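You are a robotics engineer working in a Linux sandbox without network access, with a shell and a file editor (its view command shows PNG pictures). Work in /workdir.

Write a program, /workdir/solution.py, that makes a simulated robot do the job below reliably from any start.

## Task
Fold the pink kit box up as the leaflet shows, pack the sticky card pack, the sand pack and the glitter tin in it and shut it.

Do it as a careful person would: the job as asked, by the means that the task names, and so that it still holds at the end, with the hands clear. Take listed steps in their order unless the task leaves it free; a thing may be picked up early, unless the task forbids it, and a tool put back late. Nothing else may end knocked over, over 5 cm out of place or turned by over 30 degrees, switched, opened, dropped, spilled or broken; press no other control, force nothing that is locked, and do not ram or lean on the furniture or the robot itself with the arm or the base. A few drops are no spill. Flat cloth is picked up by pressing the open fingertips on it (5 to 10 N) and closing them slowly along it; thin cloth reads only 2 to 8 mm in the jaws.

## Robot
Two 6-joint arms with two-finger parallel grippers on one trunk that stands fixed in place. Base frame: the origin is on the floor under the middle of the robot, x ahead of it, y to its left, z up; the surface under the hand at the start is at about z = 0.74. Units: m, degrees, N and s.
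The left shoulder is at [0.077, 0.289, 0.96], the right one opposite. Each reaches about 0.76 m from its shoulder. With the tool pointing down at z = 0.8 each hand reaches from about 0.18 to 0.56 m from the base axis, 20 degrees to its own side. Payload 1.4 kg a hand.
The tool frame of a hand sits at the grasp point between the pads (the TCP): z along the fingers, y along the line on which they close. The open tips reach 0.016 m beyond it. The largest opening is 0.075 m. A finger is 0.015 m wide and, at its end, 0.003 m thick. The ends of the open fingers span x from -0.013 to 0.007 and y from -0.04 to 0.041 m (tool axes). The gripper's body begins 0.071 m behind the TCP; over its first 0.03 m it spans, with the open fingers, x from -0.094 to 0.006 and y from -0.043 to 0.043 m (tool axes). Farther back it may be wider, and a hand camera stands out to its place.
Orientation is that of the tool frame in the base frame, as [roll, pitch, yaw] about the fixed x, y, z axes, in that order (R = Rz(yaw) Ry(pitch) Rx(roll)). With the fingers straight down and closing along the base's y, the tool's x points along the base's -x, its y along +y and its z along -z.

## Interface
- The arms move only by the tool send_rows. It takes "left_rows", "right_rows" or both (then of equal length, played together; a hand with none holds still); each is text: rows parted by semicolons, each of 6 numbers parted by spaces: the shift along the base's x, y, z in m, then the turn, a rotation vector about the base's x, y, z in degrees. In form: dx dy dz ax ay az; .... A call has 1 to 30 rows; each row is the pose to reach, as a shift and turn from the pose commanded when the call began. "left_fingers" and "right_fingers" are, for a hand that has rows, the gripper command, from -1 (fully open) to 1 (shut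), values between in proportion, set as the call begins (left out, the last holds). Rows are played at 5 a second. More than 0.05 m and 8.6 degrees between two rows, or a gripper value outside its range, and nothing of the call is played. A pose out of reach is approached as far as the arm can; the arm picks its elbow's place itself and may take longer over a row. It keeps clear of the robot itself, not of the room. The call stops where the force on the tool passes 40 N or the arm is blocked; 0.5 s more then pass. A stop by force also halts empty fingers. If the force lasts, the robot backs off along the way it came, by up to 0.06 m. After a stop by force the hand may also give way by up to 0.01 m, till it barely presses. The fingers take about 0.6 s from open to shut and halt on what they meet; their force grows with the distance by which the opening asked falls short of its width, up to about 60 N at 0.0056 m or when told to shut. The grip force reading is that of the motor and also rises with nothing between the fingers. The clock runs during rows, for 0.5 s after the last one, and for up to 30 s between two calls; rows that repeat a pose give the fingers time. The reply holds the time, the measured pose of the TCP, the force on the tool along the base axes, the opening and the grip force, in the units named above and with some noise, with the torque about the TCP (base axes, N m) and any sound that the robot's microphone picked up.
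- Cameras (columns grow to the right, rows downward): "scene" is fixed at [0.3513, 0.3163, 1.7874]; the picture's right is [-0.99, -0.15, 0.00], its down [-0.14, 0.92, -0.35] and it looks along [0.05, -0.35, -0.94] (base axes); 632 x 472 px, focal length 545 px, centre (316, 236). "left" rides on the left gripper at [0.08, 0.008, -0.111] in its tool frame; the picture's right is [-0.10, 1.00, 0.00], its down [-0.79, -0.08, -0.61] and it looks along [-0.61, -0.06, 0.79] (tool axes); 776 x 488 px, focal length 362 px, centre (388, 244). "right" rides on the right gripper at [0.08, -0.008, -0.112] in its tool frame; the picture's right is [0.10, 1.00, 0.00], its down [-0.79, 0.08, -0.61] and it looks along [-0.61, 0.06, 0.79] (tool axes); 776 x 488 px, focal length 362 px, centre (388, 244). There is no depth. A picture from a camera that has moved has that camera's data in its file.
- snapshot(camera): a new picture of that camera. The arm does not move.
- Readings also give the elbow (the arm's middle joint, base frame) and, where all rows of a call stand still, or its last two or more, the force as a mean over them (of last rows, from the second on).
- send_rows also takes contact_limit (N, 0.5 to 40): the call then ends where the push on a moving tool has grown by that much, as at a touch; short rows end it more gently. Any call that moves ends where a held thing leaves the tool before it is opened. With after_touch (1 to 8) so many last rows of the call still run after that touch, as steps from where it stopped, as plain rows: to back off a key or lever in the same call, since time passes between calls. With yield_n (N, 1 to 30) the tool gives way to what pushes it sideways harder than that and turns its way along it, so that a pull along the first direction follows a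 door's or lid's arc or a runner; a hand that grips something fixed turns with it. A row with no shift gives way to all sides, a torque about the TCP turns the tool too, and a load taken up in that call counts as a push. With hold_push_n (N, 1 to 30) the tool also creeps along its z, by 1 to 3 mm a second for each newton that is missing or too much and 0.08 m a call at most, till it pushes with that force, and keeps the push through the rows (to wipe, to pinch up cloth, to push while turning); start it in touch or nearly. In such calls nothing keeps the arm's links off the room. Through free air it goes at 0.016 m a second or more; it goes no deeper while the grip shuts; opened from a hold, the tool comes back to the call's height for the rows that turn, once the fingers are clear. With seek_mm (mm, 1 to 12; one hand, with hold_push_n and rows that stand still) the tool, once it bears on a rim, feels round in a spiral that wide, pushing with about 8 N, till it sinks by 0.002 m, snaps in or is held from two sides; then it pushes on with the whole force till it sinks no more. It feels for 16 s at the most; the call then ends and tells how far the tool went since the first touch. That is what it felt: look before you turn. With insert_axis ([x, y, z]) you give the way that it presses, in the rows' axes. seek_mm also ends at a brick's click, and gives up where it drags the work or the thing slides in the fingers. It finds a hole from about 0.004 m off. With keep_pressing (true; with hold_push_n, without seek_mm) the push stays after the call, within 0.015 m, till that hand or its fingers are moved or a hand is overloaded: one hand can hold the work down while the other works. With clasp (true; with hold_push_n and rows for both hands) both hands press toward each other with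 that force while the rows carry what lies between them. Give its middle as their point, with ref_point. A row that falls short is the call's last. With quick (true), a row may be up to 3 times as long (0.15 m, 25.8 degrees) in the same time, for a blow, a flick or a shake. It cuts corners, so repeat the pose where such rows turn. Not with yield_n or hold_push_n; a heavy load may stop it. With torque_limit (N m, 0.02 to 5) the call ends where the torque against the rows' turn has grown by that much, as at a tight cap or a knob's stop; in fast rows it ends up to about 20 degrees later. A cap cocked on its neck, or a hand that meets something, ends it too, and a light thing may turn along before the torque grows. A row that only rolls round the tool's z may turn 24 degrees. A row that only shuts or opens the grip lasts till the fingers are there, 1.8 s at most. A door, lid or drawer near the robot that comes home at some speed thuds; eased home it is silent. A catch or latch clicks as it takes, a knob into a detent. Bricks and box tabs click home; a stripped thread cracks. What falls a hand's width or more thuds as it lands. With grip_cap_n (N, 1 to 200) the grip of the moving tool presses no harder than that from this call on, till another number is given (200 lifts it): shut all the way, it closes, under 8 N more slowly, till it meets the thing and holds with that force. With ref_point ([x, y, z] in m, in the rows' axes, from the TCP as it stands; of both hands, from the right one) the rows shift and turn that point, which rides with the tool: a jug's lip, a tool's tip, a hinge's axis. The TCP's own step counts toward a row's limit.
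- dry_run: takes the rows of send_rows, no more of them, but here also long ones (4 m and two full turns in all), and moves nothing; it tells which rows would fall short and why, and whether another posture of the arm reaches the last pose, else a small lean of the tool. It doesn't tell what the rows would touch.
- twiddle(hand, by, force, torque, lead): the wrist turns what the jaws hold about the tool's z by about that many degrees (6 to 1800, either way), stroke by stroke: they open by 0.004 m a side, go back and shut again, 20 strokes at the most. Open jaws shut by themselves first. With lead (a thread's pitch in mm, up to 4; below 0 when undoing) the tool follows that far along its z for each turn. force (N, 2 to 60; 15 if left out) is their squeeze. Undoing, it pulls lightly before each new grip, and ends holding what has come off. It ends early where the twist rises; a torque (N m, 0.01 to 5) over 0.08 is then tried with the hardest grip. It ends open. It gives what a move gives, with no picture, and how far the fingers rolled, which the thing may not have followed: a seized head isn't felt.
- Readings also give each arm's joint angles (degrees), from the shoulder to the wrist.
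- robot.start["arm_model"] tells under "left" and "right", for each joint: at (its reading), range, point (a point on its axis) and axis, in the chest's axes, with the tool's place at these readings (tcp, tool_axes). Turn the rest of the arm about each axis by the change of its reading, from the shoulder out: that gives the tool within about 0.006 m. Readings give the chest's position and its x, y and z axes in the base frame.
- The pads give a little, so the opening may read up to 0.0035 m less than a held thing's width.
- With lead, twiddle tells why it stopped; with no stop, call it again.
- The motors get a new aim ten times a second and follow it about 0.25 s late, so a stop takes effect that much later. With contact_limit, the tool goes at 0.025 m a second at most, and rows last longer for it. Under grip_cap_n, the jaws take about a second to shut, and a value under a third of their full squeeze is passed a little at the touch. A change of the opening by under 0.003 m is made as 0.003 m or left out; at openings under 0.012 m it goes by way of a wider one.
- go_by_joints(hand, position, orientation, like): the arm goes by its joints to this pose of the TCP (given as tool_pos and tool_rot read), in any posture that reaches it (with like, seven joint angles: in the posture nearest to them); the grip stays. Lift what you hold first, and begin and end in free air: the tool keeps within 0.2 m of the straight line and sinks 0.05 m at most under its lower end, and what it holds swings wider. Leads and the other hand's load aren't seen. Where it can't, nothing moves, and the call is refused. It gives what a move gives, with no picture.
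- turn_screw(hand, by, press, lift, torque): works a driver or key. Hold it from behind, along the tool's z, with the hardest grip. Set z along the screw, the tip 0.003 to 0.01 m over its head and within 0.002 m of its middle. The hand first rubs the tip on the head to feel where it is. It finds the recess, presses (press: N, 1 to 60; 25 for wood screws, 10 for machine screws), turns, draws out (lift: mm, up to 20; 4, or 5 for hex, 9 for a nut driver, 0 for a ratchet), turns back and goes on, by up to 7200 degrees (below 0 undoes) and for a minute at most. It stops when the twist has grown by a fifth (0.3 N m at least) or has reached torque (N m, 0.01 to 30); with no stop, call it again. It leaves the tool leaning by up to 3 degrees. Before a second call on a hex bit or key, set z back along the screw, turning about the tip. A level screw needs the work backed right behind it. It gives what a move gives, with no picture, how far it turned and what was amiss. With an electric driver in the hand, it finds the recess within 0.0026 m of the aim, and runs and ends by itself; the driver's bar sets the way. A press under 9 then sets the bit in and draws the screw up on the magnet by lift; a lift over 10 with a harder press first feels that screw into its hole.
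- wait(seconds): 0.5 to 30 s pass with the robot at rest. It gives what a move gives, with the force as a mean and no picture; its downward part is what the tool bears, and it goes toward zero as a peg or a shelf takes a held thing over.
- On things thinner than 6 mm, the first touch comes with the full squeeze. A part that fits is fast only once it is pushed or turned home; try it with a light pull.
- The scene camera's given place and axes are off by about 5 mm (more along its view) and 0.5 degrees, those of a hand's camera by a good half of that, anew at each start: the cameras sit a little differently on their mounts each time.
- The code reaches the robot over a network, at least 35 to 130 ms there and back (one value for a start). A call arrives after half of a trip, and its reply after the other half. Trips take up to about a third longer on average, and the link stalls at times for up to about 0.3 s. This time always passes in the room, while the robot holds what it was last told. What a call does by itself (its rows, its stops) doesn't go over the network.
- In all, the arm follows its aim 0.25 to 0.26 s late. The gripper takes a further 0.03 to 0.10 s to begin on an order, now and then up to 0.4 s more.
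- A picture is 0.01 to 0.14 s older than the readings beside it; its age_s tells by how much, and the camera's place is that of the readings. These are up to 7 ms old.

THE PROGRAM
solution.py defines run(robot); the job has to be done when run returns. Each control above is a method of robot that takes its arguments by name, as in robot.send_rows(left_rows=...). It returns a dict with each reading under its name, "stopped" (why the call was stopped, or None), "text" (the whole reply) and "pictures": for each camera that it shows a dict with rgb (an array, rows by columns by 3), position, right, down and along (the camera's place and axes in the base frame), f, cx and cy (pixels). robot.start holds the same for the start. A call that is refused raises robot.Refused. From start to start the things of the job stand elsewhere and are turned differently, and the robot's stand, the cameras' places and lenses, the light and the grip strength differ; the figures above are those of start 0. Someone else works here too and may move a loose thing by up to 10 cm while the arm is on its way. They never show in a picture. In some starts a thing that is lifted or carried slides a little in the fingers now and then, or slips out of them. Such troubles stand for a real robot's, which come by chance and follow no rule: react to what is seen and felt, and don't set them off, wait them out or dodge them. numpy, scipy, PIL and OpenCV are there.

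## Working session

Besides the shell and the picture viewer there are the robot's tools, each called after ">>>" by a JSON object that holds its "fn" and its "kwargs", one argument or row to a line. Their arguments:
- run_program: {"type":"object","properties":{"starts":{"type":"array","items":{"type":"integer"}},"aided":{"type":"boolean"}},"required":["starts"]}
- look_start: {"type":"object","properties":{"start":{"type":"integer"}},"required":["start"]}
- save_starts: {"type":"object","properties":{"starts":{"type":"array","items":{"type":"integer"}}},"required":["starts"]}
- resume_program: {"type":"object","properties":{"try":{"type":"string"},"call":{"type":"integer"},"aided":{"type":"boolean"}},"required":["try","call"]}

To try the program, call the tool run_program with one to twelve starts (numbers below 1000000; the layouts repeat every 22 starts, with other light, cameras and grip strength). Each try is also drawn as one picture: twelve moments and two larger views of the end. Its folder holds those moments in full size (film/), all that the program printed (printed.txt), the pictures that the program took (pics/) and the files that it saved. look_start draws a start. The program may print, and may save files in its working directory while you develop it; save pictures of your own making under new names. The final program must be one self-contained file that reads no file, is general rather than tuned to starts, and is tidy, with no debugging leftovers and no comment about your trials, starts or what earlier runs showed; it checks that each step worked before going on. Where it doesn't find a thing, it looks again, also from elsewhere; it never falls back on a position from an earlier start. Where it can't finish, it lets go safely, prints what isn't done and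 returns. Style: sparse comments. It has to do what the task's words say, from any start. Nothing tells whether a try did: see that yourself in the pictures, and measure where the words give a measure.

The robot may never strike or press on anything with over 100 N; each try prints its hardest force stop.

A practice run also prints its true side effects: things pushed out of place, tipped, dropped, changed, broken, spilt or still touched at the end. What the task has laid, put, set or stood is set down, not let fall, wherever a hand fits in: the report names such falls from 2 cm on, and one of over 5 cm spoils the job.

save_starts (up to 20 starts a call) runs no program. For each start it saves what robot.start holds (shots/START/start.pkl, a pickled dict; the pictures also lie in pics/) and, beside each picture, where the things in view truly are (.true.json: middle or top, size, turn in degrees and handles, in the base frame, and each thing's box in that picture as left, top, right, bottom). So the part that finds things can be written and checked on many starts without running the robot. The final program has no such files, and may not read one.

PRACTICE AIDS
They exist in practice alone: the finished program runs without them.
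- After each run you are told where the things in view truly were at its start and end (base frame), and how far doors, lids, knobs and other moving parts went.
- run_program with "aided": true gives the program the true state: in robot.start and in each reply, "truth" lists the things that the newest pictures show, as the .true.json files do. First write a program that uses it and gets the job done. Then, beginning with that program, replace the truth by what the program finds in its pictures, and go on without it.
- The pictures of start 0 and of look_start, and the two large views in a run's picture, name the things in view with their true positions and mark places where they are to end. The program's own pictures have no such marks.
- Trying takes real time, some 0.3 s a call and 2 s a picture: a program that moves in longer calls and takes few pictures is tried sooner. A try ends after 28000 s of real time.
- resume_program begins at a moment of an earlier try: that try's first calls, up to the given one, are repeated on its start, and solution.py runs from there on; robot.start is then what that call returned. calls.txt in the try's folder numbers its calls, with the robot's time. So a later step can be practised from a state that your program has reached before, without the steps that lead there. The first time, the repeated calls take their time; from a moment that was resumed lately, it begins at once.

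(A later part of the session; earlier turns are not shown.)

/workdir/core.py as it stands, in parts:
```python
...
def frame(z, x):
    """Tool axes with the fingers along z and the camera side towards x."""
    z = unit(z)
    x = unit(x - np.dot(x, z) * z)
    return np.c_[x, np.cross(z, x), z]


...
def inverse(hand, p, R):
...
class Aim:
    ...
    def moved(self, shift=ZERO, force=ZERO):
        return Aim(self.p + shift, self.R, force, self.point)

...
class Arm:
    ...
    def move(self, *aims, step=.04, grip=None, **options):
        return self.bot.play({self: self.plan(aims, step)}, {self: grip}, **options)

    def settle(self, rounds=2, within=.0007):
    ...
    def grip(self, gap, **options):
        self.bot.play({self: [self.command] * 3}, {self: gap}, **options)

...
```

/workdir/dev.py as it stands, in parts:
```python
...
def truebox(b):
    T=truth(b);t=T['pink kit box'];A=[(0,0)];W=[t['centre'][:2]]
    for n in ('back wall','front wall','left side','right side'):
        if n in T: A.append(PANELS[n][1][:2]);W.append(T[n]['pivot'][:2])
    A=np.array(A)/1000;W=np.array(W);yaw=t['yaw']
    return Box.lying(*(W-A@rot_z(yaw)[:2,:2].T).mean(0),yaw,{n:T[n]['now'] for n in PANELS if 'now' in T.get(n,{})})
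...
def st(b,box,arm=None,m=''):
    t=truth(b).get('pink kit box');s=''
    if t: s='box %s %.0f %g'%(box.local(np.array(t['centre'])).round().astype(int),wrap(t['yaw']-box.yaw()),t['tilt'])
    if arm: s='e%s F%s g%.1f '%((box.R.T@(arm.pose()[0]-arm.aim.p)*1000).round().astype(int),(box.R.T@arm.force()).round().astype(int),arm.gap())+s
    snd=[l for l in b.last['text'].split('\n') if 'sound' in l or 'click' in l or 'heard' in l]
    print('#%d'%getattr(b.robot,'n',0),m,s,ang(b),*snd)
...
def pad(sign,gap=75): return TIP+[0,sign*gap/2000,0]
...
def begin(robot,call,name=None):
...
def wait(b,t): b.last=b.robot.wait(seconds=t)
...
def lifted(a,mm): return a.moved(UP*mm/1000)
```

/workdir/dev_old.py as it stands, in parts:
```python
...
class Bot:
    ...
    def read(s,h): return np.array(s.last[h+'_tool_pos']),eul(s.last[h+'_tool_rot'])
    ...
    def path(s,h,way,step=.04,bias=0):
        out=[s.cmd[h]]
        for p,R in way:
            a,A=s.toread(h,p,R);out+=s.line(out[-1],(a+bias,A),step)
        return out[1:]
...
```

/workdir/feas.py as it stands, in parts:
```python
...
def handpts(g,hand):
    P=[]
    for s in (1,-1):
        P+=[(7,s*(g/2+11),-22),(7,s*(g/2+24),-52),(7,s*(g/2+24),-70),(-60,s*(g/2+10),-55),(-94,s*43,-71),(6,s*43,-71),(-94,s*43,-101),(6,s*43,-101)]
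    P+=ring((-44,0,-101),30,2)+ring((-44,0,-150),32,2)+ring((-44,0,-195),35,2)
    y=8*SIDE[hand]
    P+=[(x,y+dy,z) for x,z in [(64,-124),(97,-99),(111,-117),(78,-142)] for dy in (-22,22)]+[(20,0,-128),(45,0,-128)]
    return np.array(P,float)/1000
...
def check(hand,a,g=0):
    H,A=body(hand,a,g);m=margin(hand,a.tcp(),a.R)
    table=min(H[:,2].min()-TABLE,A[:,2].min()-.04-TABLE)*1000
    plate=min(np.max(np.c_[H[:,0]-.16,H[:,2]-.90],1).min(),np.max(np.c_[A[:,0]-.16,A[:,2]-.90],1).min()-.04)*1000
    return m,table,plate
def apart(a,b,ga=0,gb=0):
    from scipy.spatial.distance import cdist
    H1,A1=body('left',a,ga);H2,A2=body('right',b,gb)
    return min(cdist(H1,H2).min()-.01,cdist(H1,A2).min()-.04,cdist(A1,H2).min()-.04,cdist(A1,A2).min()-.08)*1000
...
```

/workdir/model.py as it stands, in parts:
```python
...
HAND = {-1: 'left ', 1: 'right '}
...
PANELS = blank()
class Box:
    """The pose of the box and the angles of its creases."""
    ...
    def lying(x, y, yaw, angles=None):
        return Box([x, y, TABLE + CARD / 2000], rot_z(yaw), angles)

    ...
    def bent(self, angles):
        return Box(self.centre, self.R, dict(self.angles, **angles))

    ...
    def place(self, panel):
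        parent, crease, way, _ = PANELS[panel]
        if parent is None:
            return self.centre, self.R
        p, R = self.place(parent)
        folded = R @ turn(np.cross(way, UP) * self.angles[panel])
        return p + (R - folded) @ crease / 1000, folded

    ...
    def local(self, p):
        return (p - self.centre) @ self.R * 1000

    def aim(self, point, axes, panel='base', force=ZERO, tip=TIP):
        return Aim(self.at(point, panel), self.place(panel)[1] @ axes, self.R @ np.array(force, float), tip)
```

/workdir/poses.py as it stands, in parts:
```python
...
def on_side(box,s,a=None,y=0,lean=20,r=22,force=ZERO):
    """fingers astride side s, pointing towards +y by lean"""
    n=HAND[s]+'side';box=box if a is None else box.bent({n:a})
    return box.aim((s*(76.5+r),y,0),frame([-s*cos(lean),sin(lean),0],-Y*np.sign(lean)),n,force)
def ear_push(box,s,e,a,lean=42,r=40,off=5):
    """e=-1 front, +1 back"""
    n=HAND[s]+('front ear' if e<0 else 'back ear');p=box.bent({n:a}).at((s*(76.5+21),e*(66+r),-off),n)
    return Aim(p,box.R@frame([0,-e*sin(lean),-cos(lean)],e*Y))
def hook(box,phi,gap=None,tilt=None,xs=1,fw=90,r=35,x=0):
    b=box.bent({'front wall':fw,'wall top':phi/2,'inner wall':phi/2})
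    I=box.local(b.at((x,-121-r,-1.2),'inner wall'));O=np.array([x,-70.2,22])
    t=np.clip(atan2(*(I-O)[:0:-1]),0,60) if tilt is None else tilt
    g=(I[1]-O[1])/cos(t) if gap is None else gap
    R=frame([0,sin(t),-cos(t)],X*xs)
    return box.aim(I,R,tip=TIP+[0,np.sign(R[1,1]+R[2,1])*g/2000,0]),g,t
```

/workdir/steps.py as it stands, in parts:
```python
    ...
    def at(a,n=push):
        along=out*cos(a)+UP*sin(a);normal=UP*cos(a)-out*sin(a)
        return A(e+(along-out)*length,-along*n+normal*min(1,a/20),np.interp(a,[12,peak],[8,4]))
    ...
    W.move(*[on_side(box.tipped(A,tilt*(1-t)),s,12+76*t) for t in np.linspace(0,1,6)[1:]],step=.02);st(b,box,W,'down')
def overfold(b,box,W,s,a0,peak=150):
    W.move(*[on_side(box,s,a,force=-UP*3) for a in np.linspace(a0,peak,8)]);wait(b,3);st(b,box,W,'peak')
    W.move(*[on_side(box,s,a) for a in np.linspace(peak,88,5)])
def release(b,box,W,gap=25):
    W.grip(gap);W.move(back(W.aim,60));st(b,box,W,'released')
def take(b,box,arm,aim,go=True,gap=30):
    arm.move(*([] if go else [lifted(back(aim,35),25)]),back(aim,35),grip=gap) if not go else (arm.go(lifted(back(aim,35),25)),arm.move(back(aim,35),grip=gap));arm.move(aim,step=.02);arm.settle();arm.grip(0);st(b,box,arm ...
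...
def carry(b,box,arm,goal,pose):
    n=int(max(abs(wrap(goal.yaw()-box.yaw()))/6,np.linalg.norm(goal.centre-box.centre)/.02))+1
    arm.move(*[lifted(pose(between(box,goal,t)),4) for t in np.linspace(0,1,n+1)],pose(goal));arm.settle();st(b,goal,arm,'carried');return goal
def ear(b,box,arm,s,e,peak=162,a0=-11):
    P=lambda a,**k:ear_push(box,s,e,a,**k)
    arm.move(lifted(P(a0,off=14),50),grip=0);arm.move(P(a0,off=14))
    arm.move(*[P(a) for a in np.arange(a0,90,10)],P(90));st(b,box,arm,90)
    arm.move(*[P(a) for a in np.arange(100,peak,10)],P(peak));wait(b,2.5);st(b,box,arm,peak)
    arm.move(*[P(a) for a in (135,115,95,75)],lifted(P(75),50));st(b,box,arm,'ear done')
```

```bash
cd /workdir && cat o.sh film.py blank.py && cat dev_old.py && ls runs/033_start1 runs/033_start1/film pics tmp | head -80
```

```text
#!/bin/bash
R=$(ls -d /workdir/runs/* | tail -1); echo $R; cat $R/out.txt | cut -c1-${1:-250}; grep -A30 Traceback $R/printed.txt | tail -6
grep SAVED $R/out.txt | while read a n t; do echo -n "$n: "; grep -E " $t s| $t " $R/calls.txt | cut -c1-60 | tail -1; done
import cv2,numpy as np,sys,glob
R=sorted(glob.glob('/workdir/runs/*'))[-1] if sys.argv[1]=='-' else glob.glob('/workdir/runs/%s*'%sys.argv[1])[0]
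F=sorted(glob.glob(R+'/film/*.png'));idx=[int(i) for i in sys.argv[2].split(',')]
x0,y0,x1,y1=[float(v) for v in sys.argv[3].split(',')] if len(sys.argv)>3 else (.15,.25,.75,.9)
out=[]
for i in idx:
    x=cv2.imread(F[i]);h,w=x.shape[:2];x=x[int(h*y0):int(h*y1),int(w*x0):int(w*x1)];k=(1500/min(3,len(idx)) if len(idx)>1 else 800)/x.shape[1]
    x=cv2.resize(x,None,fx=k,fy=k,interpolation=cv2.INTER_CUBIC);cv2.putText(x,F[i].split('/')[-1],(5,20),0,.6,(0,255,255),2);out.append(x)
while len(out)>3 and len(out)%3: out.append(out[0]*0)
cv2.imwrite('/workdir/tmp/a.png',np.vstack([np.hstack(out[i:i+3]) for i in range(0,len(out),3)]))
import numpy as np,cv2
from kin import *
from scipy.ndimage import map_coordinates
from scipy.optimize import least_squares
HALF=[(0,-163.4),(22,-163.4),(25,-166.4),(57,-166.4),(60,-163.4),(70.6,-163.4),(73.5,-121),(73.5,-114),(77.5,-114),(77.5,-66),(79.5,-66),(79.5,-124.1),(109.2,-124.1),(119.3,-103.8),(119.3,-66),(121.1,-66),(121.1,66),(119.3,66),(119.3,97.8),(109.2,117.6),(79.5,117.6),(79.5,66),(76.5,66),(76.5,114),(72.2,114),(72.2,119),(78,120.6),(85.8,125.3),(93.8,134.1),(101.7,146.2),(108.7,160.3),(108.7,220.3),(72.2,234.5),(72.2,242),(66.8,242),(55.4,277.8),(0,277.8)]
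SLOT=[(23.8,-64.7),(23.8,-60.1),(59.9,-60.1),(59.9,-64.7)]
TOP=.0026
def outline(half=HALF):
    h=np.array(half,float);return np.vstack([h,(h*[-1,1])[::-1][1:-1]])
def samples(step=4):
    P=[];N=[];I=[];segs=list(zip(HALF[:-1],HALF[1:]))+list(zip(SLOT,SLOT[1:]+SLOT[:1]))
    for i,(a,b) in enumerate(segs):
        a=np.array(a,float);b=np.array(b,float)
        L=np.linalg.norm(b-a)
        if L<5.9 or (abs(a[0]-b[0])<.1 and 76<abs(a[0])<80): continue
        n=max(1,int((L-4)/step));t=(b-a)/L
        for k in range(n):
            for s in (1,-1): P.append((a+t*(2+(L-4)*(k+.5)/n))*[s,1]);N.append([s*t[1],-t[0]]);I.append(i)
    P=np.array(P);N=np.array(N)
    return np.c_[P/1000,np.full(len(P),TOP)],np.c_[N,np.zeros(len(P))],np.array(I),segs
def pinkness(rgb):
    f=cv2.GaussianBlur(rgb.astype('f4'),(0,0),.8)+12
    return (f[...,0]+.6*f[...,2]-1.6*f[...,1])/f.sum(-1)
def cam(p): return np.array(p['position'],float),Rot.from_matrix(np.c_[p['right'],p['down'],p['along']]).as_matrix()
def proj(p,c,C,P):
    q=(P-c)@C;return np.c_[q[:,0]/q[:,2]*p['f']+p['cx']-.5,q[:,1]/q[:,2]*p['f']+p['cy']-.5],q[:,2]
def fit_cam(p,bc,byaw,dbg=False):
    P,N,I,_=samples();B=Rz(byaw);P=P@B.T+[bc[0],bc[1],.74];N=N@B.T
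    c0,C0=cam(p);pk=pinkness(p['rgb']);g=p['rgb'].astype('f4').mean(-1)
    dark=cv2.dilate(cv2.morphologyEx((cv2.blur(g,(3,3))<85).astype('u1'),cv2.MORPH_OPEN,np.ones((7,7))),np.ones((9,9)))
    hi=np.percentile(pk[:200],90);lo=np.median(pk[(pk<hi-.05)&(g>100)])
    gb=cv2.GaussianBlur(g,(0,0),.8)+12
    m=(pk-lo)/(hi-lo)*gb/np.median(gb[pk>(hi+lo)/2])
    x=np.zeros(6)
    def pose(x): return c0+x[:3]/1000,Rot.from_rotvec(np.radians(x[3:])).as_matrix()@C0
    for rng in [40,30,20,12,8,5,4,3]:
        c,C=pose(x);u,z=proj(p,c,C,P);T=np.cross(N,[0,0,1]);t=proj(p,c,C,P+T*.001)[0]-u;t/=np.linalg.norm(t,axis=1)[:,None]
        n=np.c_[t[:,1],-t[:,0]];n*=np.sign(((proj(p,c,C,P+N*.001)[0]-u)*n).sum(1))[:,None]
        s=np.arange(-rng-3,rng+3.1,.5);U=u[:,None]+s[None,:,None]*n[:,None]
        v=map_coordinates(m,[U[...,1],U[...,0]],order=1,cval=np.nan);d=map_coordinates(dark,[U[...,1],U[...,0]],order=0)
        gr=np.nan_to_num(v[:,4:-8]-v[:,8:-4],nan=0)*(d[:,12:]==0)*(d[:,:-12]==0)*np.isfinite(v[:,12:]+v[:,:-12]);k=np.argmax(gr-1e-3*abs(s[6:-6]),1);i=np.arange(len(k))
        ok=(gr[i,k]>.25)&(z>.03)&(k>1)&(k<gr.shape[1]-2)
        w=np.clip(gr-.6*gr[i,k][:,None],0,None)*(abs(np.arange(gr.shape[1])[None]-k[:,None])<6);off=(w*s[6:-6]).sum(1)/(w.sum(1)+1e-9)
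        E=(u+off[:,None]*n)[ok];nn=n[ok];PP=P[ok]
        def res(x): return np.r_[((proj(p,*pose(x),PP)[0]-E)*nn).sum(1),x[:3]/30,x[3:]/10]
        r=least_squares(res,x,loss='cauchy',f_scale=max(.7,rng/6));x=r.x
    e=r.fun[:-6];cov=np.linalg.inv(r.jac.T@r.jac)
    return dict(x=x,pose=pose(x),n=int((abs(e)<1.5).sum()),tot=len(e),rms=np.median(abs(e)),sd=np.sqrt(np.diag(cov)),E=E,nn=nn,P=PP,e=e,I=I[ok],N=N[ok],ok=ok)
import numpy as np, pickle, cv2
from kin import *
import blank
from blank import cam,proj
np.set_printoptions(precision=1,suppress=True,linewidth=200)
Z0=.74;TR=[]
def rv(R): return np.degrees(Rot.from_matrix(R).as_rotvec())
def eul(e): return Rot.from_euler('xyz',e,degrees=True).as_matrix()
def rvm(v): return Rot.from_rotvec(np.radians(v)).as_matrix()
def unit(v): v=np.asarray(v,float);return v/np.linalg.norm(v)
def chain(h,q,link=(0,0,0)):
    s=SIDE[h];b=np.array([.06,.3*s,.96]);P=[b];A=[np.array([0,0,-s*1.])]
    R=Rz(-s*q[0]);sh=b+R@[.02,0,0];P.append(sh);A.append(R[:,1])
    R=R@Ry(q[1]);el=sh+R@[0,0,.264+link[0]];P.append(el);A.append(R[:,1])
    R=R@Ry(q[2]-90);w1=el+R@[.245+link[1],0,.06+link[1]*.24];P.append(w1);A.append(R[:,1])
    R=R@Ry(q[3]);w=w1+R@[.074+link[2],0,0];P.append(w);A.append(s*R[:,2]);m5=w1+R@[.05,0,.03]
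    R=R@Rz(s*(q[4]-90));P.append(w);A.append(-s*R[:,0]);R=R@Rx(-s*q[5])
    return np.array(P),np.array(A),w+R@[.1663,0,-.044],R@T0,m5
def grav(h,q):
    P,A,p,R,m5=chain(h,q)
    M=[(1,1.47,(P[1]+P[2])/2),(2,.98,P[2]*.5+P[3]*.5),(3,.47,m5),(4,.4,P[4]+R[:,2]*.01),(5,.7,p-R@[.035,0,.09])]
    t=np.zeros(6)
    for j,m,c in M:
        d=c-P[:j+1];t[:j+1]+=-9.81*m*(A[:j+1,0]*d[:,1]-A[:j+1,1]*d[:,0])
    return t/[1,10,5,1,1,1]
def mount(h):
    s=SIDE[h];C=Rot.from_matrix(np.array([[-.0974*s,.9952,0],[-.7873,-.0771*s,-.6118],[-.6088,-.0596*s,.791]]).T).as_matrix()
    return np.array([.0803,.0078*s,-.1119]),C
# q6 bt3 br2 link3 grav6 mt3 mr3
MEAN=np.r_[0,.65,-.1,0,0,0, 0,0,-3.3, 0,-1, -1.7,-1.4,-.5, 0,.28,.05,.44,.43,0, 0,0,0, 0,0,0]
SD=np.r_[1,.5,.5,2,2,2.5, 10,6,3, .15,.2, .8,.8,.6, .01,.1,.1,.15,.15,.05, 2.7,2.7,2.7, .25,.25,.25]
def true_pose(h,q,x):
    _,_,p,R,_=chain(h,q+x[:6]+x[14:20]*grav(h,q),x[11:14]/1000);b=np.array([.06,.3*SIDE[h],.96]);B=rvm([x[9],x[10],0])
    return b+B@(p-b)+x[6:9]/1000,B@R
def cam_pose(h,q,x):
    p,R=true_pose(h,q,x);m,C=mount(h);return p+R@(m+x[20:23]/1000),R@rvm(x[23:26])@C
class Bot:
    def __init__(s,robot,state=None):
        s.r=robot;s.last=robot.start;s.cmd={};s.log=[]
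        if 'left_tool_pos' not in s.last: s.last=robot.wait(seconds=.5)
        s.x={h:MEAN.copy() for h in SIDE};s.P={h:np.diag(SD**2) for h in SIDE};s.T={}
        for h in SIDE: s.cmd[h]=s.read(h)
        if state: s.__dict__.update(pickle.load(open(state,'rb')))
    def save(s,name): pickle.dump({k:v for k,v in s.__dict__.items() if k not in('r','last','log')},open(name,'wb'));print('saved',name,'t',s.last['time'])
    def read(s,h): return np.array(s.last[h+'_tool_pos']),eul(s.last[h+'_tool_rot'])
    def q(s,h):
        q=ik(h,*s.read(h));q1=np.delete(s.last[h+'_joint angles'],2)
        return q if q is not None and abs(q-q1).max()<1 else q1
    def pose(s,h): return true_pose(h,s.q(h),s.x[h])
    def toread(s,h,p,R):
        a,A=np.array(p,float),R
        for i in range(3):
            q=ik(h,a,A)
            if q is None: print('unreachable',h,p);break
            b,B=true_pose(h,q,s.x[h]);a=a+p-b;A=R@B.T@A
        return a,A
    def go(s,h,p,R):
        p,R=s.toread(h,p,R)
        try:
            s.last=s.r.go_by_joints(hand=h,position=list(map(float,p)),orientation=list(map(float,Rot.from_matrix(R).as_euler('xyz',degrees=True))))
            s.cmd[h]=(np.array(p,float),R);return True
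        except s.r.Refused as e: print('refused',e,margin(h,p,R));return False
    def rows(s,paths,grip={},**kw):
        n=max(map(len,paths.values()))
        for k in range(0,n,30):
            a=dict(kw)
            for h,path in paths.items():
                path=(list(path)+[path[-1]]*(n-len(path)))[k:k+30];p0,R0=s.cmd[h]
                a[h+'_rows']='; '.join('%.5f %.5f %.5f %.3f %.3f %.3f'%(*(p-p0),*rv(R@R0.T)) for p,R in path);s.cmd[h]=path[-1]
                if h in grip: a[h+'_fingers']=float(grip[h])
            s.last=s.r.send_rows(**a)
            for h in paths: TR.append((h,s.cmd[h],s.read(h),np.r_[s.last[h+'_contact_force'],s.last[h+'_moment']],s.last['stopped']))
            if s.last['stopped']:
                print('STOP',s.last['stopped'])
                for h in paths: s.cmd[h]=s.read(h)
                return False
            t=[l for l in s.last['text'].split('\n') if 'sound' in l or 'heard' in l or 'short' in l]
            if t: print(t)
        return True
    def line(s,a,b,step=.04,turn=8):
        (p0,R0),(p1,R1)=a,b;v=rv(R1@R0.T);n=max(1,int(np.ceil(max(np.linalg.norm(p1-p0)/step,np.linalg.norm(v)/turn)-1e-6)))
        return [(p0+(p1-p0)*k/n,rvm(v*k/n)@R0) for k in range(1,n+1)]
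    def path(s,h,way,step=.04,bias=0):
        out=[s.cmd[h]]
        for p,R in way:
            a,A=s.toread(h,p,R);out+=s.line(out[-1],(a+bias,A),step)
        return out[1:]
    def move(s,h,p,R,step=.04,grip=None,fix=0,**kw):
        s.rows({h:s.path(h,[(p,R)],step)},{} if grip is None else {h:grip},**kw)
        for i in range(fix):
            a,A=s.pose(h);e=p-a
            if np.linalg.norm(e)<.0007: break
            s.shift(h,e*.9)
    def shift(s,h,d,step=.02,**kw):
        p,R=s.cmd[h];return s.rows({h:s.line((p,R),(p+d,R),step)},**kw)
    def grip(s,h,g): s.rows({h:[s.cmd[h]]*3},{h:g})
    def snap(s,c):
        r=s.r.snapshot(camera=c);p=r['pictures'][c]
        if r.get('truth'): s.T.update({t['name'].replace('pink kit box ',''):t for t in r['truth']})
        if c!='scene': p['pose']=cam_pose(c,s.q(c),s.x[c])
        s.log.append(dict(cam=c,pic=p,read={k:v for k,v in s.last.items() if k not in('pictures','text')},truth=r.get('truth'),x={h:v.copy() for h,v in s.x.items()}))
        return p
    def calib(s,h,bc,byaw):
        s.last=s.r.wait(seconds=.5);p=s.snap(h);q=s.q(h);c,C=p['pose']
        f=blank.fit_cam(dict(p,position=c,right=C[:,0],down=C[:,1],along=C[:,2]),bc,byaw);ok=abs(f['e'])<1.2
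        if ok.sum()<30: print('calib failed');return
        r=lambda x:((proj(p,*cam_pose(h,q,x),f['P'][ok])[0]-f['E'][ok])*f['nn'][ok]).sum(1)
        x0=s.x[h];x=x0.copy();Pi=np.linalg.inv(s.P[h]);old=s.pose(h)[0]
        for it in range(3):
            e=r(x);J=np.array([(r(x+v*1e-2)-e)*100 for v in np.eye(len(x))]).T
            H=Pi+J.T@J/1.5**2;x=x-np.linalg.solve(H,Pi@(x-x0)+J.T@e/1.5**2)
        s.x[h]=x;s.P[h]=np.linalg.inv(H);print('calib',h,ok.sum(),'%.2f'%np.std(r(x)),(s.pose(h)[0]-old)*1000)
    def dump(s): pickle.dump(s.log,open('log.pkl','wb'))
def home(h): return np.array([0.25,0.5*SIDE[h],0.98]),DOWN
def views(h,c,B,rng,n):
    out=[]
    while len(out)<n:
        tgt=c+B@[rng.uniform(-.06,.06),rng.uniform(-.05,.15),0]
        R=Rz(rng.uniform(-110,110))@Ry(rng.uniform(-30,15))@Rx(rng.uniform(-20,20))@DOWN
        p=tgt-R@np.array([-.28,0,.96])*rng.uniform(.25,.38)-R@[.08,0,-.111]
        if margin(h,p,R)<10 or p[2]<.8 or p[0]<.28 or p[1]*SIDE[h]<-.1: continue
        out.append((p,R))
    return sorted(out,key=lambda v:ik(h,*v)[5])
def setup(b,n=4):
    for h in SIDE: b.go(h,*home(h))
    b.snap('scene');c,yaw=truepose(b)
    b.c,b.yaw=c,yaw
    for h in SIDE:
        for v in views(h,c,Rz(yaw),np.random.default_rng(1),n):
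            if b.go(h,*v): b.calib(h,c,yaw)
        b.go(h,*home(h))

PIV={'back wall':(0,69),'front wall':(0,-69),'left side':(-76.5,0),'right side':(76.5,0)}
def truepose(b):
    T=b.T['pink kit box'];c=np.array(T['centre']);c[2]=Z0;yaw=T['yaw']
    A=[(0,0)];W=[c[:2]]
    for n,v in PIV.items():
        if n in b.T: A.append(v);W.append(b.T[n]['pivot'][:2])
    A=np.array(A)/1000;W=np.array(W);c[:2]=(W-A@Rz(yaw)[:2,:2].T).mean(0)
    return c,yaw
def angles(b,snap=True):
    if snap: b.T={};b.snap('scene')
    else: b.T.update({t['name'].replace('pink kit box ',''):t for t in b.last['truth']})
    T=b.T.get('pink kit box',{})
    print('  box',T.get('centre'),T.get('yaw'),T.get('tilt'),{''.join(w[0] for w in n.split()):t['now'] for n,t in sorted(b.T.items()) if abs(t.get('now',0))>.5})
TIP=np.array([.0015,0,.014])
def W(b,x,y,z): return b.c+Rz(b.yaw)@np.array([x,y,z])/1000
def tcp(b,v,R,tip=TIP): return W(b,*v)-R@tip
def tipat(b,h,tip=TIP):
    p,R=b.pose(h);return Rz(b.yaw).T@(p+R@tip-b.c)*1000
def show(b,h,m=''):
    a,A=b.read(h);print(m,h,'tip',tipat(b,h),'cmd-read',Rz(b.yaw).T@(b.cmd[h][0]-a)*1000,rv(b.cmd[h][1]@A.T),'F',Rz(b.yaw).T@b.last[h+'_contact_force'])
def tool(b,z,y):
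    z=unit(z);y=unit(np.array(y,float)-np.dot(y,z)*z);return Rz(b.yaw)@np.c_[np.cross(y,z),y,z]
def sd(a): return np.sin(np.radians(a))
def cd(a): return np.cos(np.radians(a))
import builtins
def quiet():
    import sys;sys.stdout=open('out.txt','w',buffering=1)
def now(b,n):
    for t in b.last['truth']:
        if t['name']=='pink kit box '+n: return t['now']
def boxat(b):
    for t in b.last['truth']:
        if t['name']=='pink kit box': return Rz(b.yaw).T@(np.array(t['centre'])-b.c)*1000,t['yaw']-b.yaw,t['tilt']
def resync(b):
    b.T.update({t['name'].replace('pink kit box ',''):t for t in b.last['truth']});b.c,b.yaw=truepose(b)
def bs(b,h,v,step=.02,**kw): return b.shift(h,Rz(b.yaw)@np.array(v,float)/1000,step,**kw)
def rel(b,h,pts,grip=None,**kw):
    p,R=b.cmd[h];return b.rows({h:[(p+Rz(b.yaw)@np.array(v,float)/1000,R) for v in pts]},{} if grip is None else {h:grip},**kw)
def F(b,h): return Rz(b.yaw).T@b.last[h+'_contact_force']
def allang(b): return {''.join(w[0] for w in t['name'].split()[3:]):t['now'] for t in b.last['truth'] if abs(t.get('now',0))>.15}
pics:

runs/033_start1:
calls.txt
film
film.png
out.txt
pics
printed.txt
solution.py

runs/033_start1/film:
00_31s.png
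01_33s.png
02_38s.png
03_43s.png
04_51s.png
05_59s.png
06_59s.png
07_66s.png
08_72s.png
09_77s.png
10_84s.png
11_87s.png

tmp:
a.png
b.png
ba.py
cal.py
cal2.py
cal3.py
dev_v1.py
f.py
f1.py
f2.py
fit0.pkl
fit16.pkl
fit9.pkl
g.py
k.py
m.png
o.py
o2.png
o5.png
o7.png
s0.pkl
s1.pkl
st
steps_v1.py
```

View /workdir/start0/pics/000_scene.png

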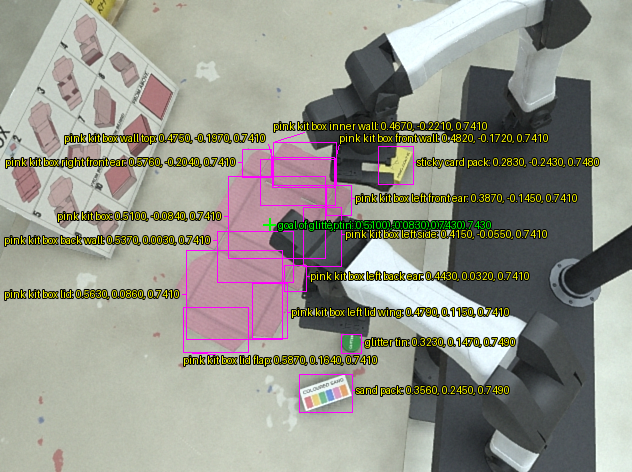

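```bash
cd /workdir && ./o.sh | tail -22; cat > tmp/f.py <<'E'
import sys;sys.path.insert(0,'/workdir')
from steps import *
from feas import *
box=Box.lying(.434,.055,-120)
for lean in (22,28,34):
  for el in (33,38):
    a=on_side(box,1,el,y=5,lean=lean,r=24);g=26
    low=Aim(box.at((76.5+27,5,3)),a.R,point=pad(np.sign(-a.R[2,1]),g));out=low.moved(box.R@X*.03)
    print(lean,el,[np.round(check('left',x,g)) for x in (a,low,out,lifted(out,30),lifted(out,50),lifted(out,70))],inverse('left',out.tcp(),out.R))
E
python3 tmp/f.py
```

```text
/workdir/runs/033_start1
#42 hold e[-1 -3  0] F[  0   1 -19] g75.0 box [0 0 1] 0 0 
#48 z -2.2 touch [-119.4   -0.9   -2. ] e[-6 -1  0] F[2 1 2] g75.0 box [0 0 1] 0 0 
#51 peak e[-2 -1 -2] F[8 1 0] g75.0 box [ 7  0 31] 0 24 bw=6 ls=5 rs=23
#52 off e[-1 -3 -1] F[1 2 7] g75.0 box [0 0 5] 0 4 rlw=2 rs=4
#53 under e[-5 -2 -1] F[2 1 0] g75.0 box [1 0 7] 0 5 rs=5
#54 33 e[-3  1 -4] F[0 0 4] g75.0 box [11  0 39] 0 30 bw=8 ls=4 rs=29
#56 grip e[ -2 -21  -2] F[ 4  7 -3] g2.1 box [ 9 -7 42] 4 33 bw=8 ls=13 rlw=4 rs=32
#58 free e[ 4 -7  4] F[-1  2 -2] g2.1 box [17 10 51] 6 31 ls=13 rfe=2 rs=19
#59 down e[16  7  6] F[-3 -1 -4] g2.3 box [16 18 11] 2 7 fw=4 lfe=-4 ls=83 rfe=3 rs=15 wt=2
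#62 carried e[ 6 -1  0] F[-2  2 -6] g2.1 box [8 8 5] 2 4 fw=4 lfe=-4 ls=86 rfe=3 rs=15 wt=2
#64 peak e[ 3  0 -1] F[-3  1 -3] g2.3 box [5 2 1] -2 0 lbe=-28 lfe=-28 ls=148 rs=14
#67 released e[ 0  4 -1] F[ 0 -2  4] g25.1 box [-2  3  1] 0 0 lbe=-11 lfe=-11 ls=84 rs=14
                                ~~~~~~~~~^^^^^^^^^^^^
  File "/workdir/core.py", line 228, in plan
    q = self.solve(self.aim)
  File "/workdir/core.py", line 214, in solve
    raise Failed('a pose is out of reach')
core.Failed: a pose is out of reach
22 33 [array([16., 11., 34.]), array([16., 12., 35.]), array([-99.,  12.,  47.]), array([-99.,  42.,  47.]), array([-99.,  62.,  47.]), array([-99.,  82.,  47.])] None
22 38 [array([25., 16., 47.]), array([25., 15., 45.]), array([ 7., 15., 26.]), array([ 7., 45., 43.]), array([ 4., 65., 49.]), array([-1., 85., 49.])] [ 64.78  85.83  26.74  78.24 144.47  29.52]
28 33 [array([27., 10., 45.]), array([27., 11., 45.]), array([23., 11., 28.]), array([20., 41., 40.]), array([18., 61., 47.]), array([15., 81., 47.])] [ 66.67  79.1   43.91  64.77 150.96  25.84]
28 38 [array([31., 15., 47.]), array([31., 14., 47.]), array([31., 14., 36.]), array([28., 44., 49.]), array([26., 64., 49.]), array([23., 84., 49.])] [ 65.75  72.95  53.64  56.09 147.03  23.34]
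34 33 [array([25.,  9., 33.]), array([25., 10., 34.]), array([25., 10., 26.]), array([25., 40., 33.]), array([25., 60., 45.]), array([25., 80., 45.])] [ 67.53  69.95  63.84  43.69 153.13  17.13]
34 38 [array([29., 14., 46.]), array([29., 12., 46.]), array([29., 12., 34.]), array([29., 42., 45.]), array([29., 62., 47.]), array([29., 82., 47.])] [ 66.61  65.76  69.75  37.87 149.08  15.9 ]
```

```bash
cd /workdir && python3 - <<'E'
import re
s=open('steps.py').read()
s=s.replace("""def overfold(b,box,W,s,a0,peak=150):
    W.move(*[on_side(box,s,a,force=-UP*3) for a in np.linspace(a0,peak,8)]);wait(b,3);st(b,box,W,'peak')
    W.move(*[on_side(box,s,a) for a in np.linspace(peak,88,5)])""","""def overfold(b,box,W,s,a0,peak=150,**k):
    W.move(*[on_side(box,s,a,force=-UP*3,**k) for a in np.linspace(a0,peak,8)]);wait(b,3);st(b,box,W,'peak')
    W.move(*[on_side(box,s,a,**k) for a in np.linspace(peak,88,5)])""")
open('steps.py','w').write(s)
E
cat > solution.py <<'E'
import sys
sys.path.insert(0,'/workdir')
from steps import *
def run(robot):
    b,L,R=begin(robot,67);box=truebox(b)
    a=on_side(box,1,36,y=5,lean=27,r=24);g=26
    low=Aim(box.at((76.5+27,5,3)),a.R,point=pad(np.sign(-a.R[2,1]),g))
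    out=low.moved(box.R@X*.028)
    L.move(lifted(out,60),grip=g);L.move(lifted(out,4));L.settle();L.move(low,step=.01);st(b,box,L,'low');L.move(a,grip=0,step=.005);L.grip(0);st(b,box,L,'grip')
    overfold(b,box,L,1,36,y=5,lean=27)
    box=carry(b,box,L,Box.lying(.40,-.0,180),lambda bx:on_side(bx,1,88,y=5,lean=27));release(b,box,L);box=truebox(b)
    take(b,box,L,on_side(box,-1,88,y=-45,lean=30),go=False);L.move(on_side(box,-1,88,y=-45,lean=30,force=-UP*8))
    R.go(lifted(ear_push(box,1,1,0),70))
    ear(b,box,R,-1,1);ear(b,box,R,1,1)
    L.move(L.aim.moved());release(b,box,L);L.move(lifted(ear_push(box,-1,-1,0),70));box=truebox(b)
    take(b,box,R,on_side(box,1,88,y=45,lean=-30),go=False);R.move(on_side(box,1,88,y=45,lean=-30,force=-UP*8))
    ear(b,box,L,1,-1,155);ear(b,box,L,-1,-1,158)
E
```

```text
(no output)
```

>>> {"fn": "resume_program", "kwargs": {
  "try": "033_start1",
  "call": 67,
  "aided": true
}}

```text
start 1: the program ran to its end; ended at 183 s after 54 calls; force stops 1, the hardest at 42 N; side effects: kit box right side is still touched; picture: runs/034_start1/film.png
truly, at the start (base frame, m): pink kit box middle [0.416, -0.038, 0.741], turned -92.0 degrees; sticky card pack middle [0.37, -0.352, 0.748], turned 7.0 degrees; pink kit box inside top [0.417, -0.038, 0.743], turned -92.0 degrees; sand pack middle [0.609, 0.262, 0.749], turned 132.0 degrees; glitter tin middle [0.383, 0.231, 0.749], turned -76.0 degrees; pink kit box right front ear middle [0.319, -0.134, 0.741], turned to -0.0 degrees (shut 90.0, open 0.0); pink kit box right side middle [0.413, -0.137, 0.741], turned to -0.0 degrees (shut 90.0, open 0.0); pink kit box front wall middle [0.324, -0.035, 0.741], turned to -0.0 degrees (shut 90.0, open 0.0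); pink kit box right back ear middle [0.504, -0.139, 0.741], turned to 0.0 degrees (shut 90.0, open 0.0); pink kit box wall top middle [0.298, -0.035, 0.741], turned to -0.0 degrees (shut 90.0, open 0.0); pink kit box left front ear middle [0.324, 0.064, 0.741], turned to -0.0 degrees (shut 90.0, open 0.0); pink kit box inner wall middle [0.273, -0.034, 0.741], turned to 0.0 degrees (shut 90.0, open 0.0); pink kit box left side middle [0.419, 0.061, 0.741], turned to -0.0 degrees (shut 90.0, open 0.0); pink kit box back wall middle [0.507, -0.04, 0.741], turned to -0.0 degrees (shut 90.0, open 0.0); pink kit box right lid wing middle [0.594, -0.132, 0.741], turned to 0.0 degrees (shut 90.0, open 0.0); pink kit box left back ear middle [0.51, 0.058, 0.741], turned to 0.0 degrees (shut 90.0, open 0.0)
truly, at the end (base frame, m): pink kit box middle [0.438, 0.007, 0.742], turned -179.0 degrees; sticky card pack middle [0.37, -0.352, 0.748], turned 7.0 degrees; pink kit box inside top [0.438, 0.005, 0.743], turned -179.0 degrees; sand pack middle [0.609, 0.262, 0.749], turned 132.0 degrees; glitter tin middle [0.383, 0.231, 0.749], turned -76.0 degrees; pink kit box right back ear middle [0.385, -0.061, 0.767], turned to 87.6 degrees (shut 90.0, open 0.0); pink kit box right side middle [0.359, 0.005, 0.764], turned to 82.4 degrees (shut 90.0, open 0.0); pink kit box front wall middle [0.437, 0.098, 0.742], turned to 0.1 degrees (shut 90.0, open 0.0); pink kit box left front ear middle [0.521, 0.101, 0.764], turned to -11.0 degrees (shut 90.0, open 0.0); pink kit box wall top middle [0.437, 0.124, 0.742], turned to 0.9 degrees (shut 90.0, open 0.0); pink kit box back wall middle [0.44, -0.085, 0.741], turned to 0.2 degrees (shut 90.0, open 0.0); pink kit box inner wall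 middle [0.437, 0.15, 0.743], turned to 1.1 degrees (shut 90.0, open 0.0); pink kit box left side middle [0.517, 0.007, 0.764], turned to 84.2 degrees (shut 90.0, open 0.0); pink kit box right lid wing middle [0.352, -0.176, 0.742], turned to 1.3 degrees (shut 90.0, open 0.0); pink kit box left back ear middle [0.493, -0.058, 0.766], turned to 91.6 degrees (shut 90.0, open 0.0); pink kit box lid middle [0.441, -0.172, 0.742], turned to 0.1 degrees (shut 90.0, open 0.0)
truly, parts that move: pink kit box right front ear turns from 90 (shut) to 0 (open) degrees: -0 at the start, -27.8 to 3.4 on the way, 1.9 at the end; pink kit box right side turns from 90 (shut) to 0 (open) degrees: -0 at the start, -0 to 148.5 on the way, 82.4 at the end; pink kit box front wall turns from 90 (shut) to 0 (open) degrees: -0 at the start, -0 to 3.8 on the way, 0.1 at the end; pink kit box right back ear turns from 90 (shut) to 0 (open) degrees: 0 at the start, -27.8 to 154.8 on the way, 87.6 at the end; pink kit box wall top turns from 90 (shut) to 0 (open) degrees: -0 at the start, -0 to 2.5 on the way, 0.9 at the end; pink kit box left front ear turns from 90 (shut) to 0 (open) degrees: -0 at the start, -27.8 to -0 on the way, -11 at the end; pink kit box inner wall turns from 90 (shut) to 0 (open) degrees: 0 at the start, 0 to 1.4 on the way, 1.1 at the end; pink kit box left side turns from 90 (shut) to 0 (open) degrees: -0 at the start, -0 to 148.4 on the way, 84.2 at the end
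```

```bash
cd /workdir && ./o.sh
```

```text
/workdir/runs/034_start1
#70 low e[-1 -2  0] F[1 1 1] g25.1 box [-9  3  1] 0 0 lfe=-11 ls=84 rs=14
#72 grip e[-4  0  6] F[ 1  1 -1] g2.1 box [-13   5   1] 0 0 lfe=-11 ls=84 rs=34
#74 peak e[-3  8  4] F[ 1 -3 -5] g2.3 box [ 4 14  0] -1 0 lbe=-11 lfe=-11 ls=84 rbe=-28 rfe=-28 rs=148
#78 carried e[-14  11   8] F[ 3 -3 -2] g2.1 box [-18  13   1] 1 0 lbe=-11 lfe=-11 ls=84 rbe=-11 rfe=-11 rs=85
#80 released e[-1  5  1] F[ 0 -5  8] g25.1 box [-10  10   1] 2 0 lbe=-11 lfe=-11 ls=84 rbe=-11 rfe=-11 rs=79
#85 taken e[ 1  1 -2] F[-1 -1  1] g2.1 box [-1  1  0] 0 0 lbe=-11 lfe=-11 ls=88 rbe=-11 rfe=-11 rs=79
#90 90 e[ 1  2 -2] F[0 0 2] g0.0 box [0 0 1] 0 0 lbe=83 lfe=-11 ls=88 rbe=-11 rs=79
#92 162 e[ 2  1 -1] F[0 0 1] g0.0 box [0 0 1] 0 0 lbe=162 lfe=-11 ls=88 rbe=-11 rs=79
#93 ear done e[-4  0  0] F[1 0 0] g0.0 box [0 0 1] 0 0 lbe=92 lfe=-11 ls=88 rbe=-11 rs=79
#96 90 e[-1  1 -1] F[ 0 -1 -1] g0.0 box [0 0 1] 0 0 lbe=92 lfe=-11 ls=88 rbe=86 rs=86
#98 162 e[-1  1 -1] F[1 1 3] g0.0 box [0 0 1] 0 0 lbe=92 lfe=-11 ls=88 rbe=155 rfe=-11 rs=74
#99 ear done e[-6 -3  0] F[3 4 5] g0.0 box [0 0 1] 0 0 lbe=92 lfe=-11 ls=88 rbe=88 rs=74
#102 released e[-5  1  1] F[ 1  1 -5] g25.1 box [0 0 1] 0 0 lbe=92 lfe=-11 ls=85 rbe=88 rs=74
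#108 taken e[-17 -13  10] F[  2  -1 -13] g1.8 box [-21 -17   1] 0 0 lbe=92 lfe=-11 ls=84 rbe=88 rs=83
#112 90 e[ 23 -18  -7] F[ -6  11 -10] g0.0 box [-23 -16   0] -1 0 lbe=92 lfe=-11 rbe=88 rfe=3 rs=84
STOP stopped in row 4 (left hand): the force on the tool passed its limit at 42 N (the readings are from after the stop); the commanded pose is now the measured one []
#114 155 e[0 0 0] F[0 0 1] g0.0 box [-25 -13   0] -2 0 lbe=92 ls=84 rbe=88 rfe=2 rs=83
#115 ear done e[-4  6  2] F[ 1 -3  1] g0.0 box [-29 -15   1] -2 0 lbe=92 ls=84 rbe=88 rfe=2 rs=82
#118 90 e[-2  0  0] F[ 0  1 -2] g0.0 box [-29 -15   1] -1 0 lbe=92 lfe=-11 ls=84 rbe=88 rfe=2 rs=82
#120 158 e[-1 -2  0] F[0 1 0] g0.0 box [-28 -15   1] -1 0 lbe=92 lfe=-11 ls=84 rbe=88 rfe=2 rs=82
#121 ear done e[-7  1  2] F[ 2  0 -1] g0.0 box [-28 -16   1] -1 0 lbe=92 lfe=-11 ls=84 rbe=88 rfe=2 rs=82
```

```bash
cd /workdir && cat >> feas.py <<'E'
def fingerpts(g):
    P=[]
    for z in np.r_[15:-70:-5]:
        lo=np.interp(z,[-71,-55,9,15],[-94,-60,-13,-5]);t=np.interp(z,[-52,-22,14],[24,11,3])
        for x in np.linspace(lo,7,int((7-lo)/6)+2):
            for y in np.linspace(0,t,int(t/6)+2):
                if y in (0,t) or x in (lo,7): P+=[(x,g/2+y,z),(x,-g/2-y,z)]
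    P+=[(x,y,-71) for x in np.linspace(-94,6,11) for y in np.linspace(-43,43,10)]
    return np.array(P)/1000
def gaps(box,a,g,hand='left',under=12):
    H=a.tcp()+np.vstack([fingerpts(g),handpts(g,hand)])@a.R.T;out={}
    for n,(par,cr,way,O) in PANELS.items():
        p,R=box.place(n);Q=(H-p)@R*1000
        import cv2
        V=cv2.convexHull(O[:,:2].astype('f4'))[:,0];E=np.roll(V,-1,0)-V;N=np.c_[E[:,1],-E[:,0]];N/=np.linalg.norm(N,axis=1)[:,None]
        d=(Q[:,:2]@N.T-(V*N).sum(1)).max(1);z=abs(Q[:,2])-1.2
        m=np.hypot(d.clip(0),z.clip(0)).min()
        if m<under: out[''.join(w[0] for w in n.split())]=round(float(m))
    return out
E
cat > tmp/f.py <<'E'
import sys;sys.path.insert(0,'/workdir')
from steps import *
from feas import *
A={s+n:88 for s in HAND.values() for n in('side','back ear')}
box=Box.lying(.41,-.01,180,A)
for s in (-1,1):
  for y in (15,30):
    for lean in (-20,-30):
      a=on_side(box,s,88,y=y,lean=lean);print(s,y,lean,np.round(check('right',a)),gaps(box,a,25,'right'),[round(apart(ear_push(box,s,-1,t),a)) for t in (0,90,130,160)])
box=box.bent({'left front ear':88,'right front ear':88})
for xs in (1,-1):
  for phi in (0,45,90,135,180):
    a,g,t=hook(box,phi,xs=xs,gap=60 if phi<60 else None);b2=box.bent({'front wall':90,'wall top':phi/2,'inner wall':phi/2})
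    print(xs,phi,round(g),round(t),np.round(check('left',a,g)),gaps(b2,a,g),[round(apart(a,on_side(box,s,88,y=25,lean=-30),g)) for s in (-1,1)])
  a=box.aim((0,-150,8),frame([0,sin(57),-cos(57)],X*xs));print(np.round(check('left',a)))
E
python3 tmp/f.py
```

```text
-1 15 -20 [ 36.  55. 139.] {'ls': 11} [38, 25, 6, -2]
-1 15 -30 [ 47.  51. 140.] {'ls': 11} [57, 43, 26, 15]
-1 30 -20 [ 38.  55. 144.] {'ls': 11} [52, 37, 16, 13]
-1 30 -30 [ 48.  51. 141.] {'ls': 11} [72, 53, 33, 14]
1 15 -20 [ 62.  55. 107.] {'rs': 11} [38, 25, 6, -2]
1 15 -30 [ 54.  51. 101.] {'rs': 11} [57, 43, 26, 15]
1 30 -20 [ 59.  55. 108.] {'rs': 11} [52, 37, 16, 13]
1 30 -30 [ 51.  51. 102.] {'rs': 11} [72, 53, 33, 14]
1 0 60 60 [ 29.  45. 140.] {'iw': 0} [87, 82]
1 45 60 60 [ 31.  35. 137.] {'fw': 1, 'iw': 0, 'lfe': 9} [70, 64]
1 90 50 35 [ 55.  46. 140.] {'fw': 0, 'iw': 0, 'lfe': 6} [48, 43]
1 135 33 3 [ 37.  59. 140.] {'fw': 0, 'wt': 2, 'iw': 0, 'lfe': 2} [7, 24]
1 180 9 0 [ 37.  47. 136.] {'b': 8, 'fw': 0, 'wt': 1, 'iw': 0, 'lfe': 1} [19, 29]
[ 31.  19. 140.]
-1 0 60 60 [-38.  45.  99.] {'iw': 0} [82, 87]
-1 45 60 60 [-30.  35.  96.] {'fw': 1, 'iw': 0, 'rfe': 9} [64, 70]
-1 90 50 35 [-30.  46. 119.] {'fw': 0, 'iw': 0, 'rfe': 6} [43, 48]
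-1 135 33 3 [-23.  59. 127.] {'fw': 0, 'wt': 2, 'iw': 0, 'rfe': 2} [15, 7]
-1 180 9 0 [-23.  47. 117.] {'b': 8, 'fw': 0, 'wt': 1, 'iw': 0, 'rfe': 1} [15, 19]
[-59.  19. 111.]
```

```bash
cd /workdir && cat >> steps.py <<'E'
def holdside(b,box,arm,s,y,lean,go=False,press=8):
    take(b,box,arm,on_side(box,s,88,y=y,lean=lean),go=go);arm.move(on_side(box,s,88,y=y,lean=lean,force=-UP*press))
def letgo(b,box,arm):
    arm.move(arm.aim.moved());release(b,box,arm)
def front_up(b,box,W,H,xs=1,t=57):
    R=frame([0,sin(t),-cos(t)],X*xs);held=H.aim;up=np.sign(R[2,1])
    P=lambda a,r,f=0:box.aim(box.local(box.bent({'front wall':a}).at((0,-69-r,-1.2),'front wall')),R,force=f*np.array([0,sin(a),cos(a)]),tip=TIP+[0,up*.003,0])
    S=lambda y,z:box.aim((0,y,z),R)
    W.go(S(-200,70));H.move(lifted(held.moved(),40),step=.02);st(b,box,H,'lifted')
    W.move(S(-195,8),grip=0);W.settle();W.move(S(-150,8));st(b,box,W,'under')
    H.move(held.moved(),held,step=.01);st(b,box,H,'lowered')
    W.move(*[P(a,80,min(3,a/8)) for a in np.arange(15,91,15)],step=.02);st(b,box,W,'front up')
E
cat > solution.py <<'E'
import sys
sys.path.insert(0,'/workdir')
from steps import *
def run(robot):
    b,L,R=begin(robot,93);box=truebox(b)
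    letgo(b,box,L);box=truebox(b);holdside(b,box,L,1,-40,30);ear(b,box,R,1,1,160)
    letgo(b,box,L);L.move(lifted(ear_push(box,-1,-1,0),70));box=truebox(b)
    holdside(b,box,R,-1,30,-30);ear(b,box,L,-1,-1,156);letgo(b,box,R);box=truebox(b)
    holdside(b,box,R,1,30,-30);ear(b,box,L,1,-1,156)
    front_up(b,box,L,R)
E
```

```text
(no output)
```

>>> {"fn": "resume_program", "kwargs": {
  "try": "034_start1",
  "call": 93,
  "aided": true
}}

```text
start 1: the program ran to its end; ended at 214 s after 54 calls; force stops 0; side effects: kit box inner is still touched; kit box right side is still touched; picture: runs/035_start1/film.png
truly, at the start (base frame, m): pink kit box middle [0.416, -0.038, 0.741], turned -92.0 degrees; sticky card pack middle [0.37, -0.352, 0.748], turned 7.0 degrees; pink kit box inside top [0.417, -0.038, 0.743], turned -92.0 degrees; sand pack middle [0.609, 0.262, 0.749], turned 132.0 degrees; glitter tin middle [0.383, 0.231, 0.749], turned -76.0 degrees; pink kit box right front ear middle [0.319, -0.134, 0.741], turned to -0.0 degrees (shut 90.0, open 0.0); pink kit box right side middle [0.413, -0.137, 0.741], turned to -0.0 degrees (shut 90.0, open 0.0); pink kit box front wall middle [0.324, -0.035, 0.741], turned to -0.0 degrees (shut 90.0, open 0.0); pink kit box right back ear middle [0.504, -0.139, 0.741], turned to 0.0 degrees (shut 90.0, open 0.0); pink kit box wall top middle [0.298, -0.035, 0.741], turned to -0.0 degrees (shut 90.0, open 0.0); pink kit box left front ear middle [0.324, 0.064, 0.741], turned to -0.0 degrees (shut 90.0, open 0.0); pink kit box inner wall middle [0.273, -0.034, 0.741], turned to 0.0 degrees (shut 90.0, open 0.0); pink kit box left side middle [0.419, 0.061, 0.741], turned to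 -0.0 degrees (shut 90.0, open 0.0); pink kit box back wall middle [0.507, -0.04, 0.741], turned to -0.0 degrees (shut 90.0, open 0.0); pink kit box right lid wing middle [0.594, -0.132, 0.741], turned to 0.0 degrees (shut 90.0, open 0.0); pink kit box left back ear middle [0.51, 0.058, 0.741], turned to 0.0 degrees (shut 90.0, open 0.0)
truly, at the end (base frame, m): pink kit box middle [0.419, -0.013, 0.741], turned -178.0 degrees; sticky card pack middle [0.37, -0.352, 0.748], turned 7.0 degrees; pink kit box inside top [0.419, -0.015, 0.743], turned -178.0 degrees; sand pack middle [0.609, 0.262, 0.749], turned 132.0 degrees; glitter tin middle [0.383, 0.231, 0.749], turned -76.0 degrees; pink kit box inner wall middle [0.416, 0.06, 0.815], turned to 6.4 degrees (shut 90.0, open 0.0); pink kit box right back ear middle [0.369, -0.079, 0.765], turned to 94.5 degrees (shut 90.0, open 0.0); pink kit box right side middle [0.342, -0.016, 0.764], turned to 87.7 degrees (shut 90.0, open 0.0); pink kit box wall top middle [0.416, 0.062, 0.79], turned to 7.4 degrees (shut 90.0, open 0.0); pink kit box front wall middle [0.416, 0.059, 0.764], turned to 82.4 degrees (shut 90.0, open 0.0); pink kit box left front ear middle [0.467, 0.055, 0.767], turned to 88.4 degrees (shut 90.0, open 0.0); pink kit box right front ear middle [0.368, 0.051, 0.765], turned to 88.9 degrees (shut 90.0, open 0.0); pink kit box back wall middle [0.422, -0.105, 0.741], turned to 0.0 degrees (shut 90.0, open 0.0); pink kit box left back ear middle [0.475, -0.076, 0.766], turned to 91.7 degrees (shut 90.0, open 0.0); pink kit box left side middle [0.497, -0.01, 0.764], turned to 84.5 degrees (shut 90.0, open 0.0); pink kit box right lid wing middle [0.337, -0.197, 0.742], turned to 1.3 degrees (shut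 90.0, open 0.0)
truly, parts that move: pink kit box right front ear turns from 90 (shut) to 0 (open) degrees: -0 at the start, -27.8 to 147.5 on the way, 88.9 at the end; pink kit box right side turns from 90 (shut) to 0 (open) degrees: -0 at the start, -0 to 148.5 on the way, 87.7 at the end; pink kit box front wall turns from 90 (shut) to 0 (open) degrees: -0 at the start, -0 to 82.4 on the way, 82.4 at the end; pink kit box right back ear turns from 90 (shut) to 0 (open) degrees: 0 at the start, -27.8 to 168.2 on the way, 94.5 at the end; pink kit box wall top turns from 90 (shut) to 0 (open) degrees: -0 at the start, -0 to 7.5 on the way, 7.4 at the end; pink kit box left front ear turns from 90 (shut) to 0 (open) degrees: -0 at the start, -11.1 to 154.6 on the way, 88.4 at the end; pink kit box inner wall turns from 90 (shut) to 0 (open) degrees: 0 at the start, 0 to 6.4 on the way, 6.4 at the end; pink kit box left side turns from 90 (shut) to 0 (open) degrees: -0 at the start, -0 to 89 on the way, 84.5 at the end
```

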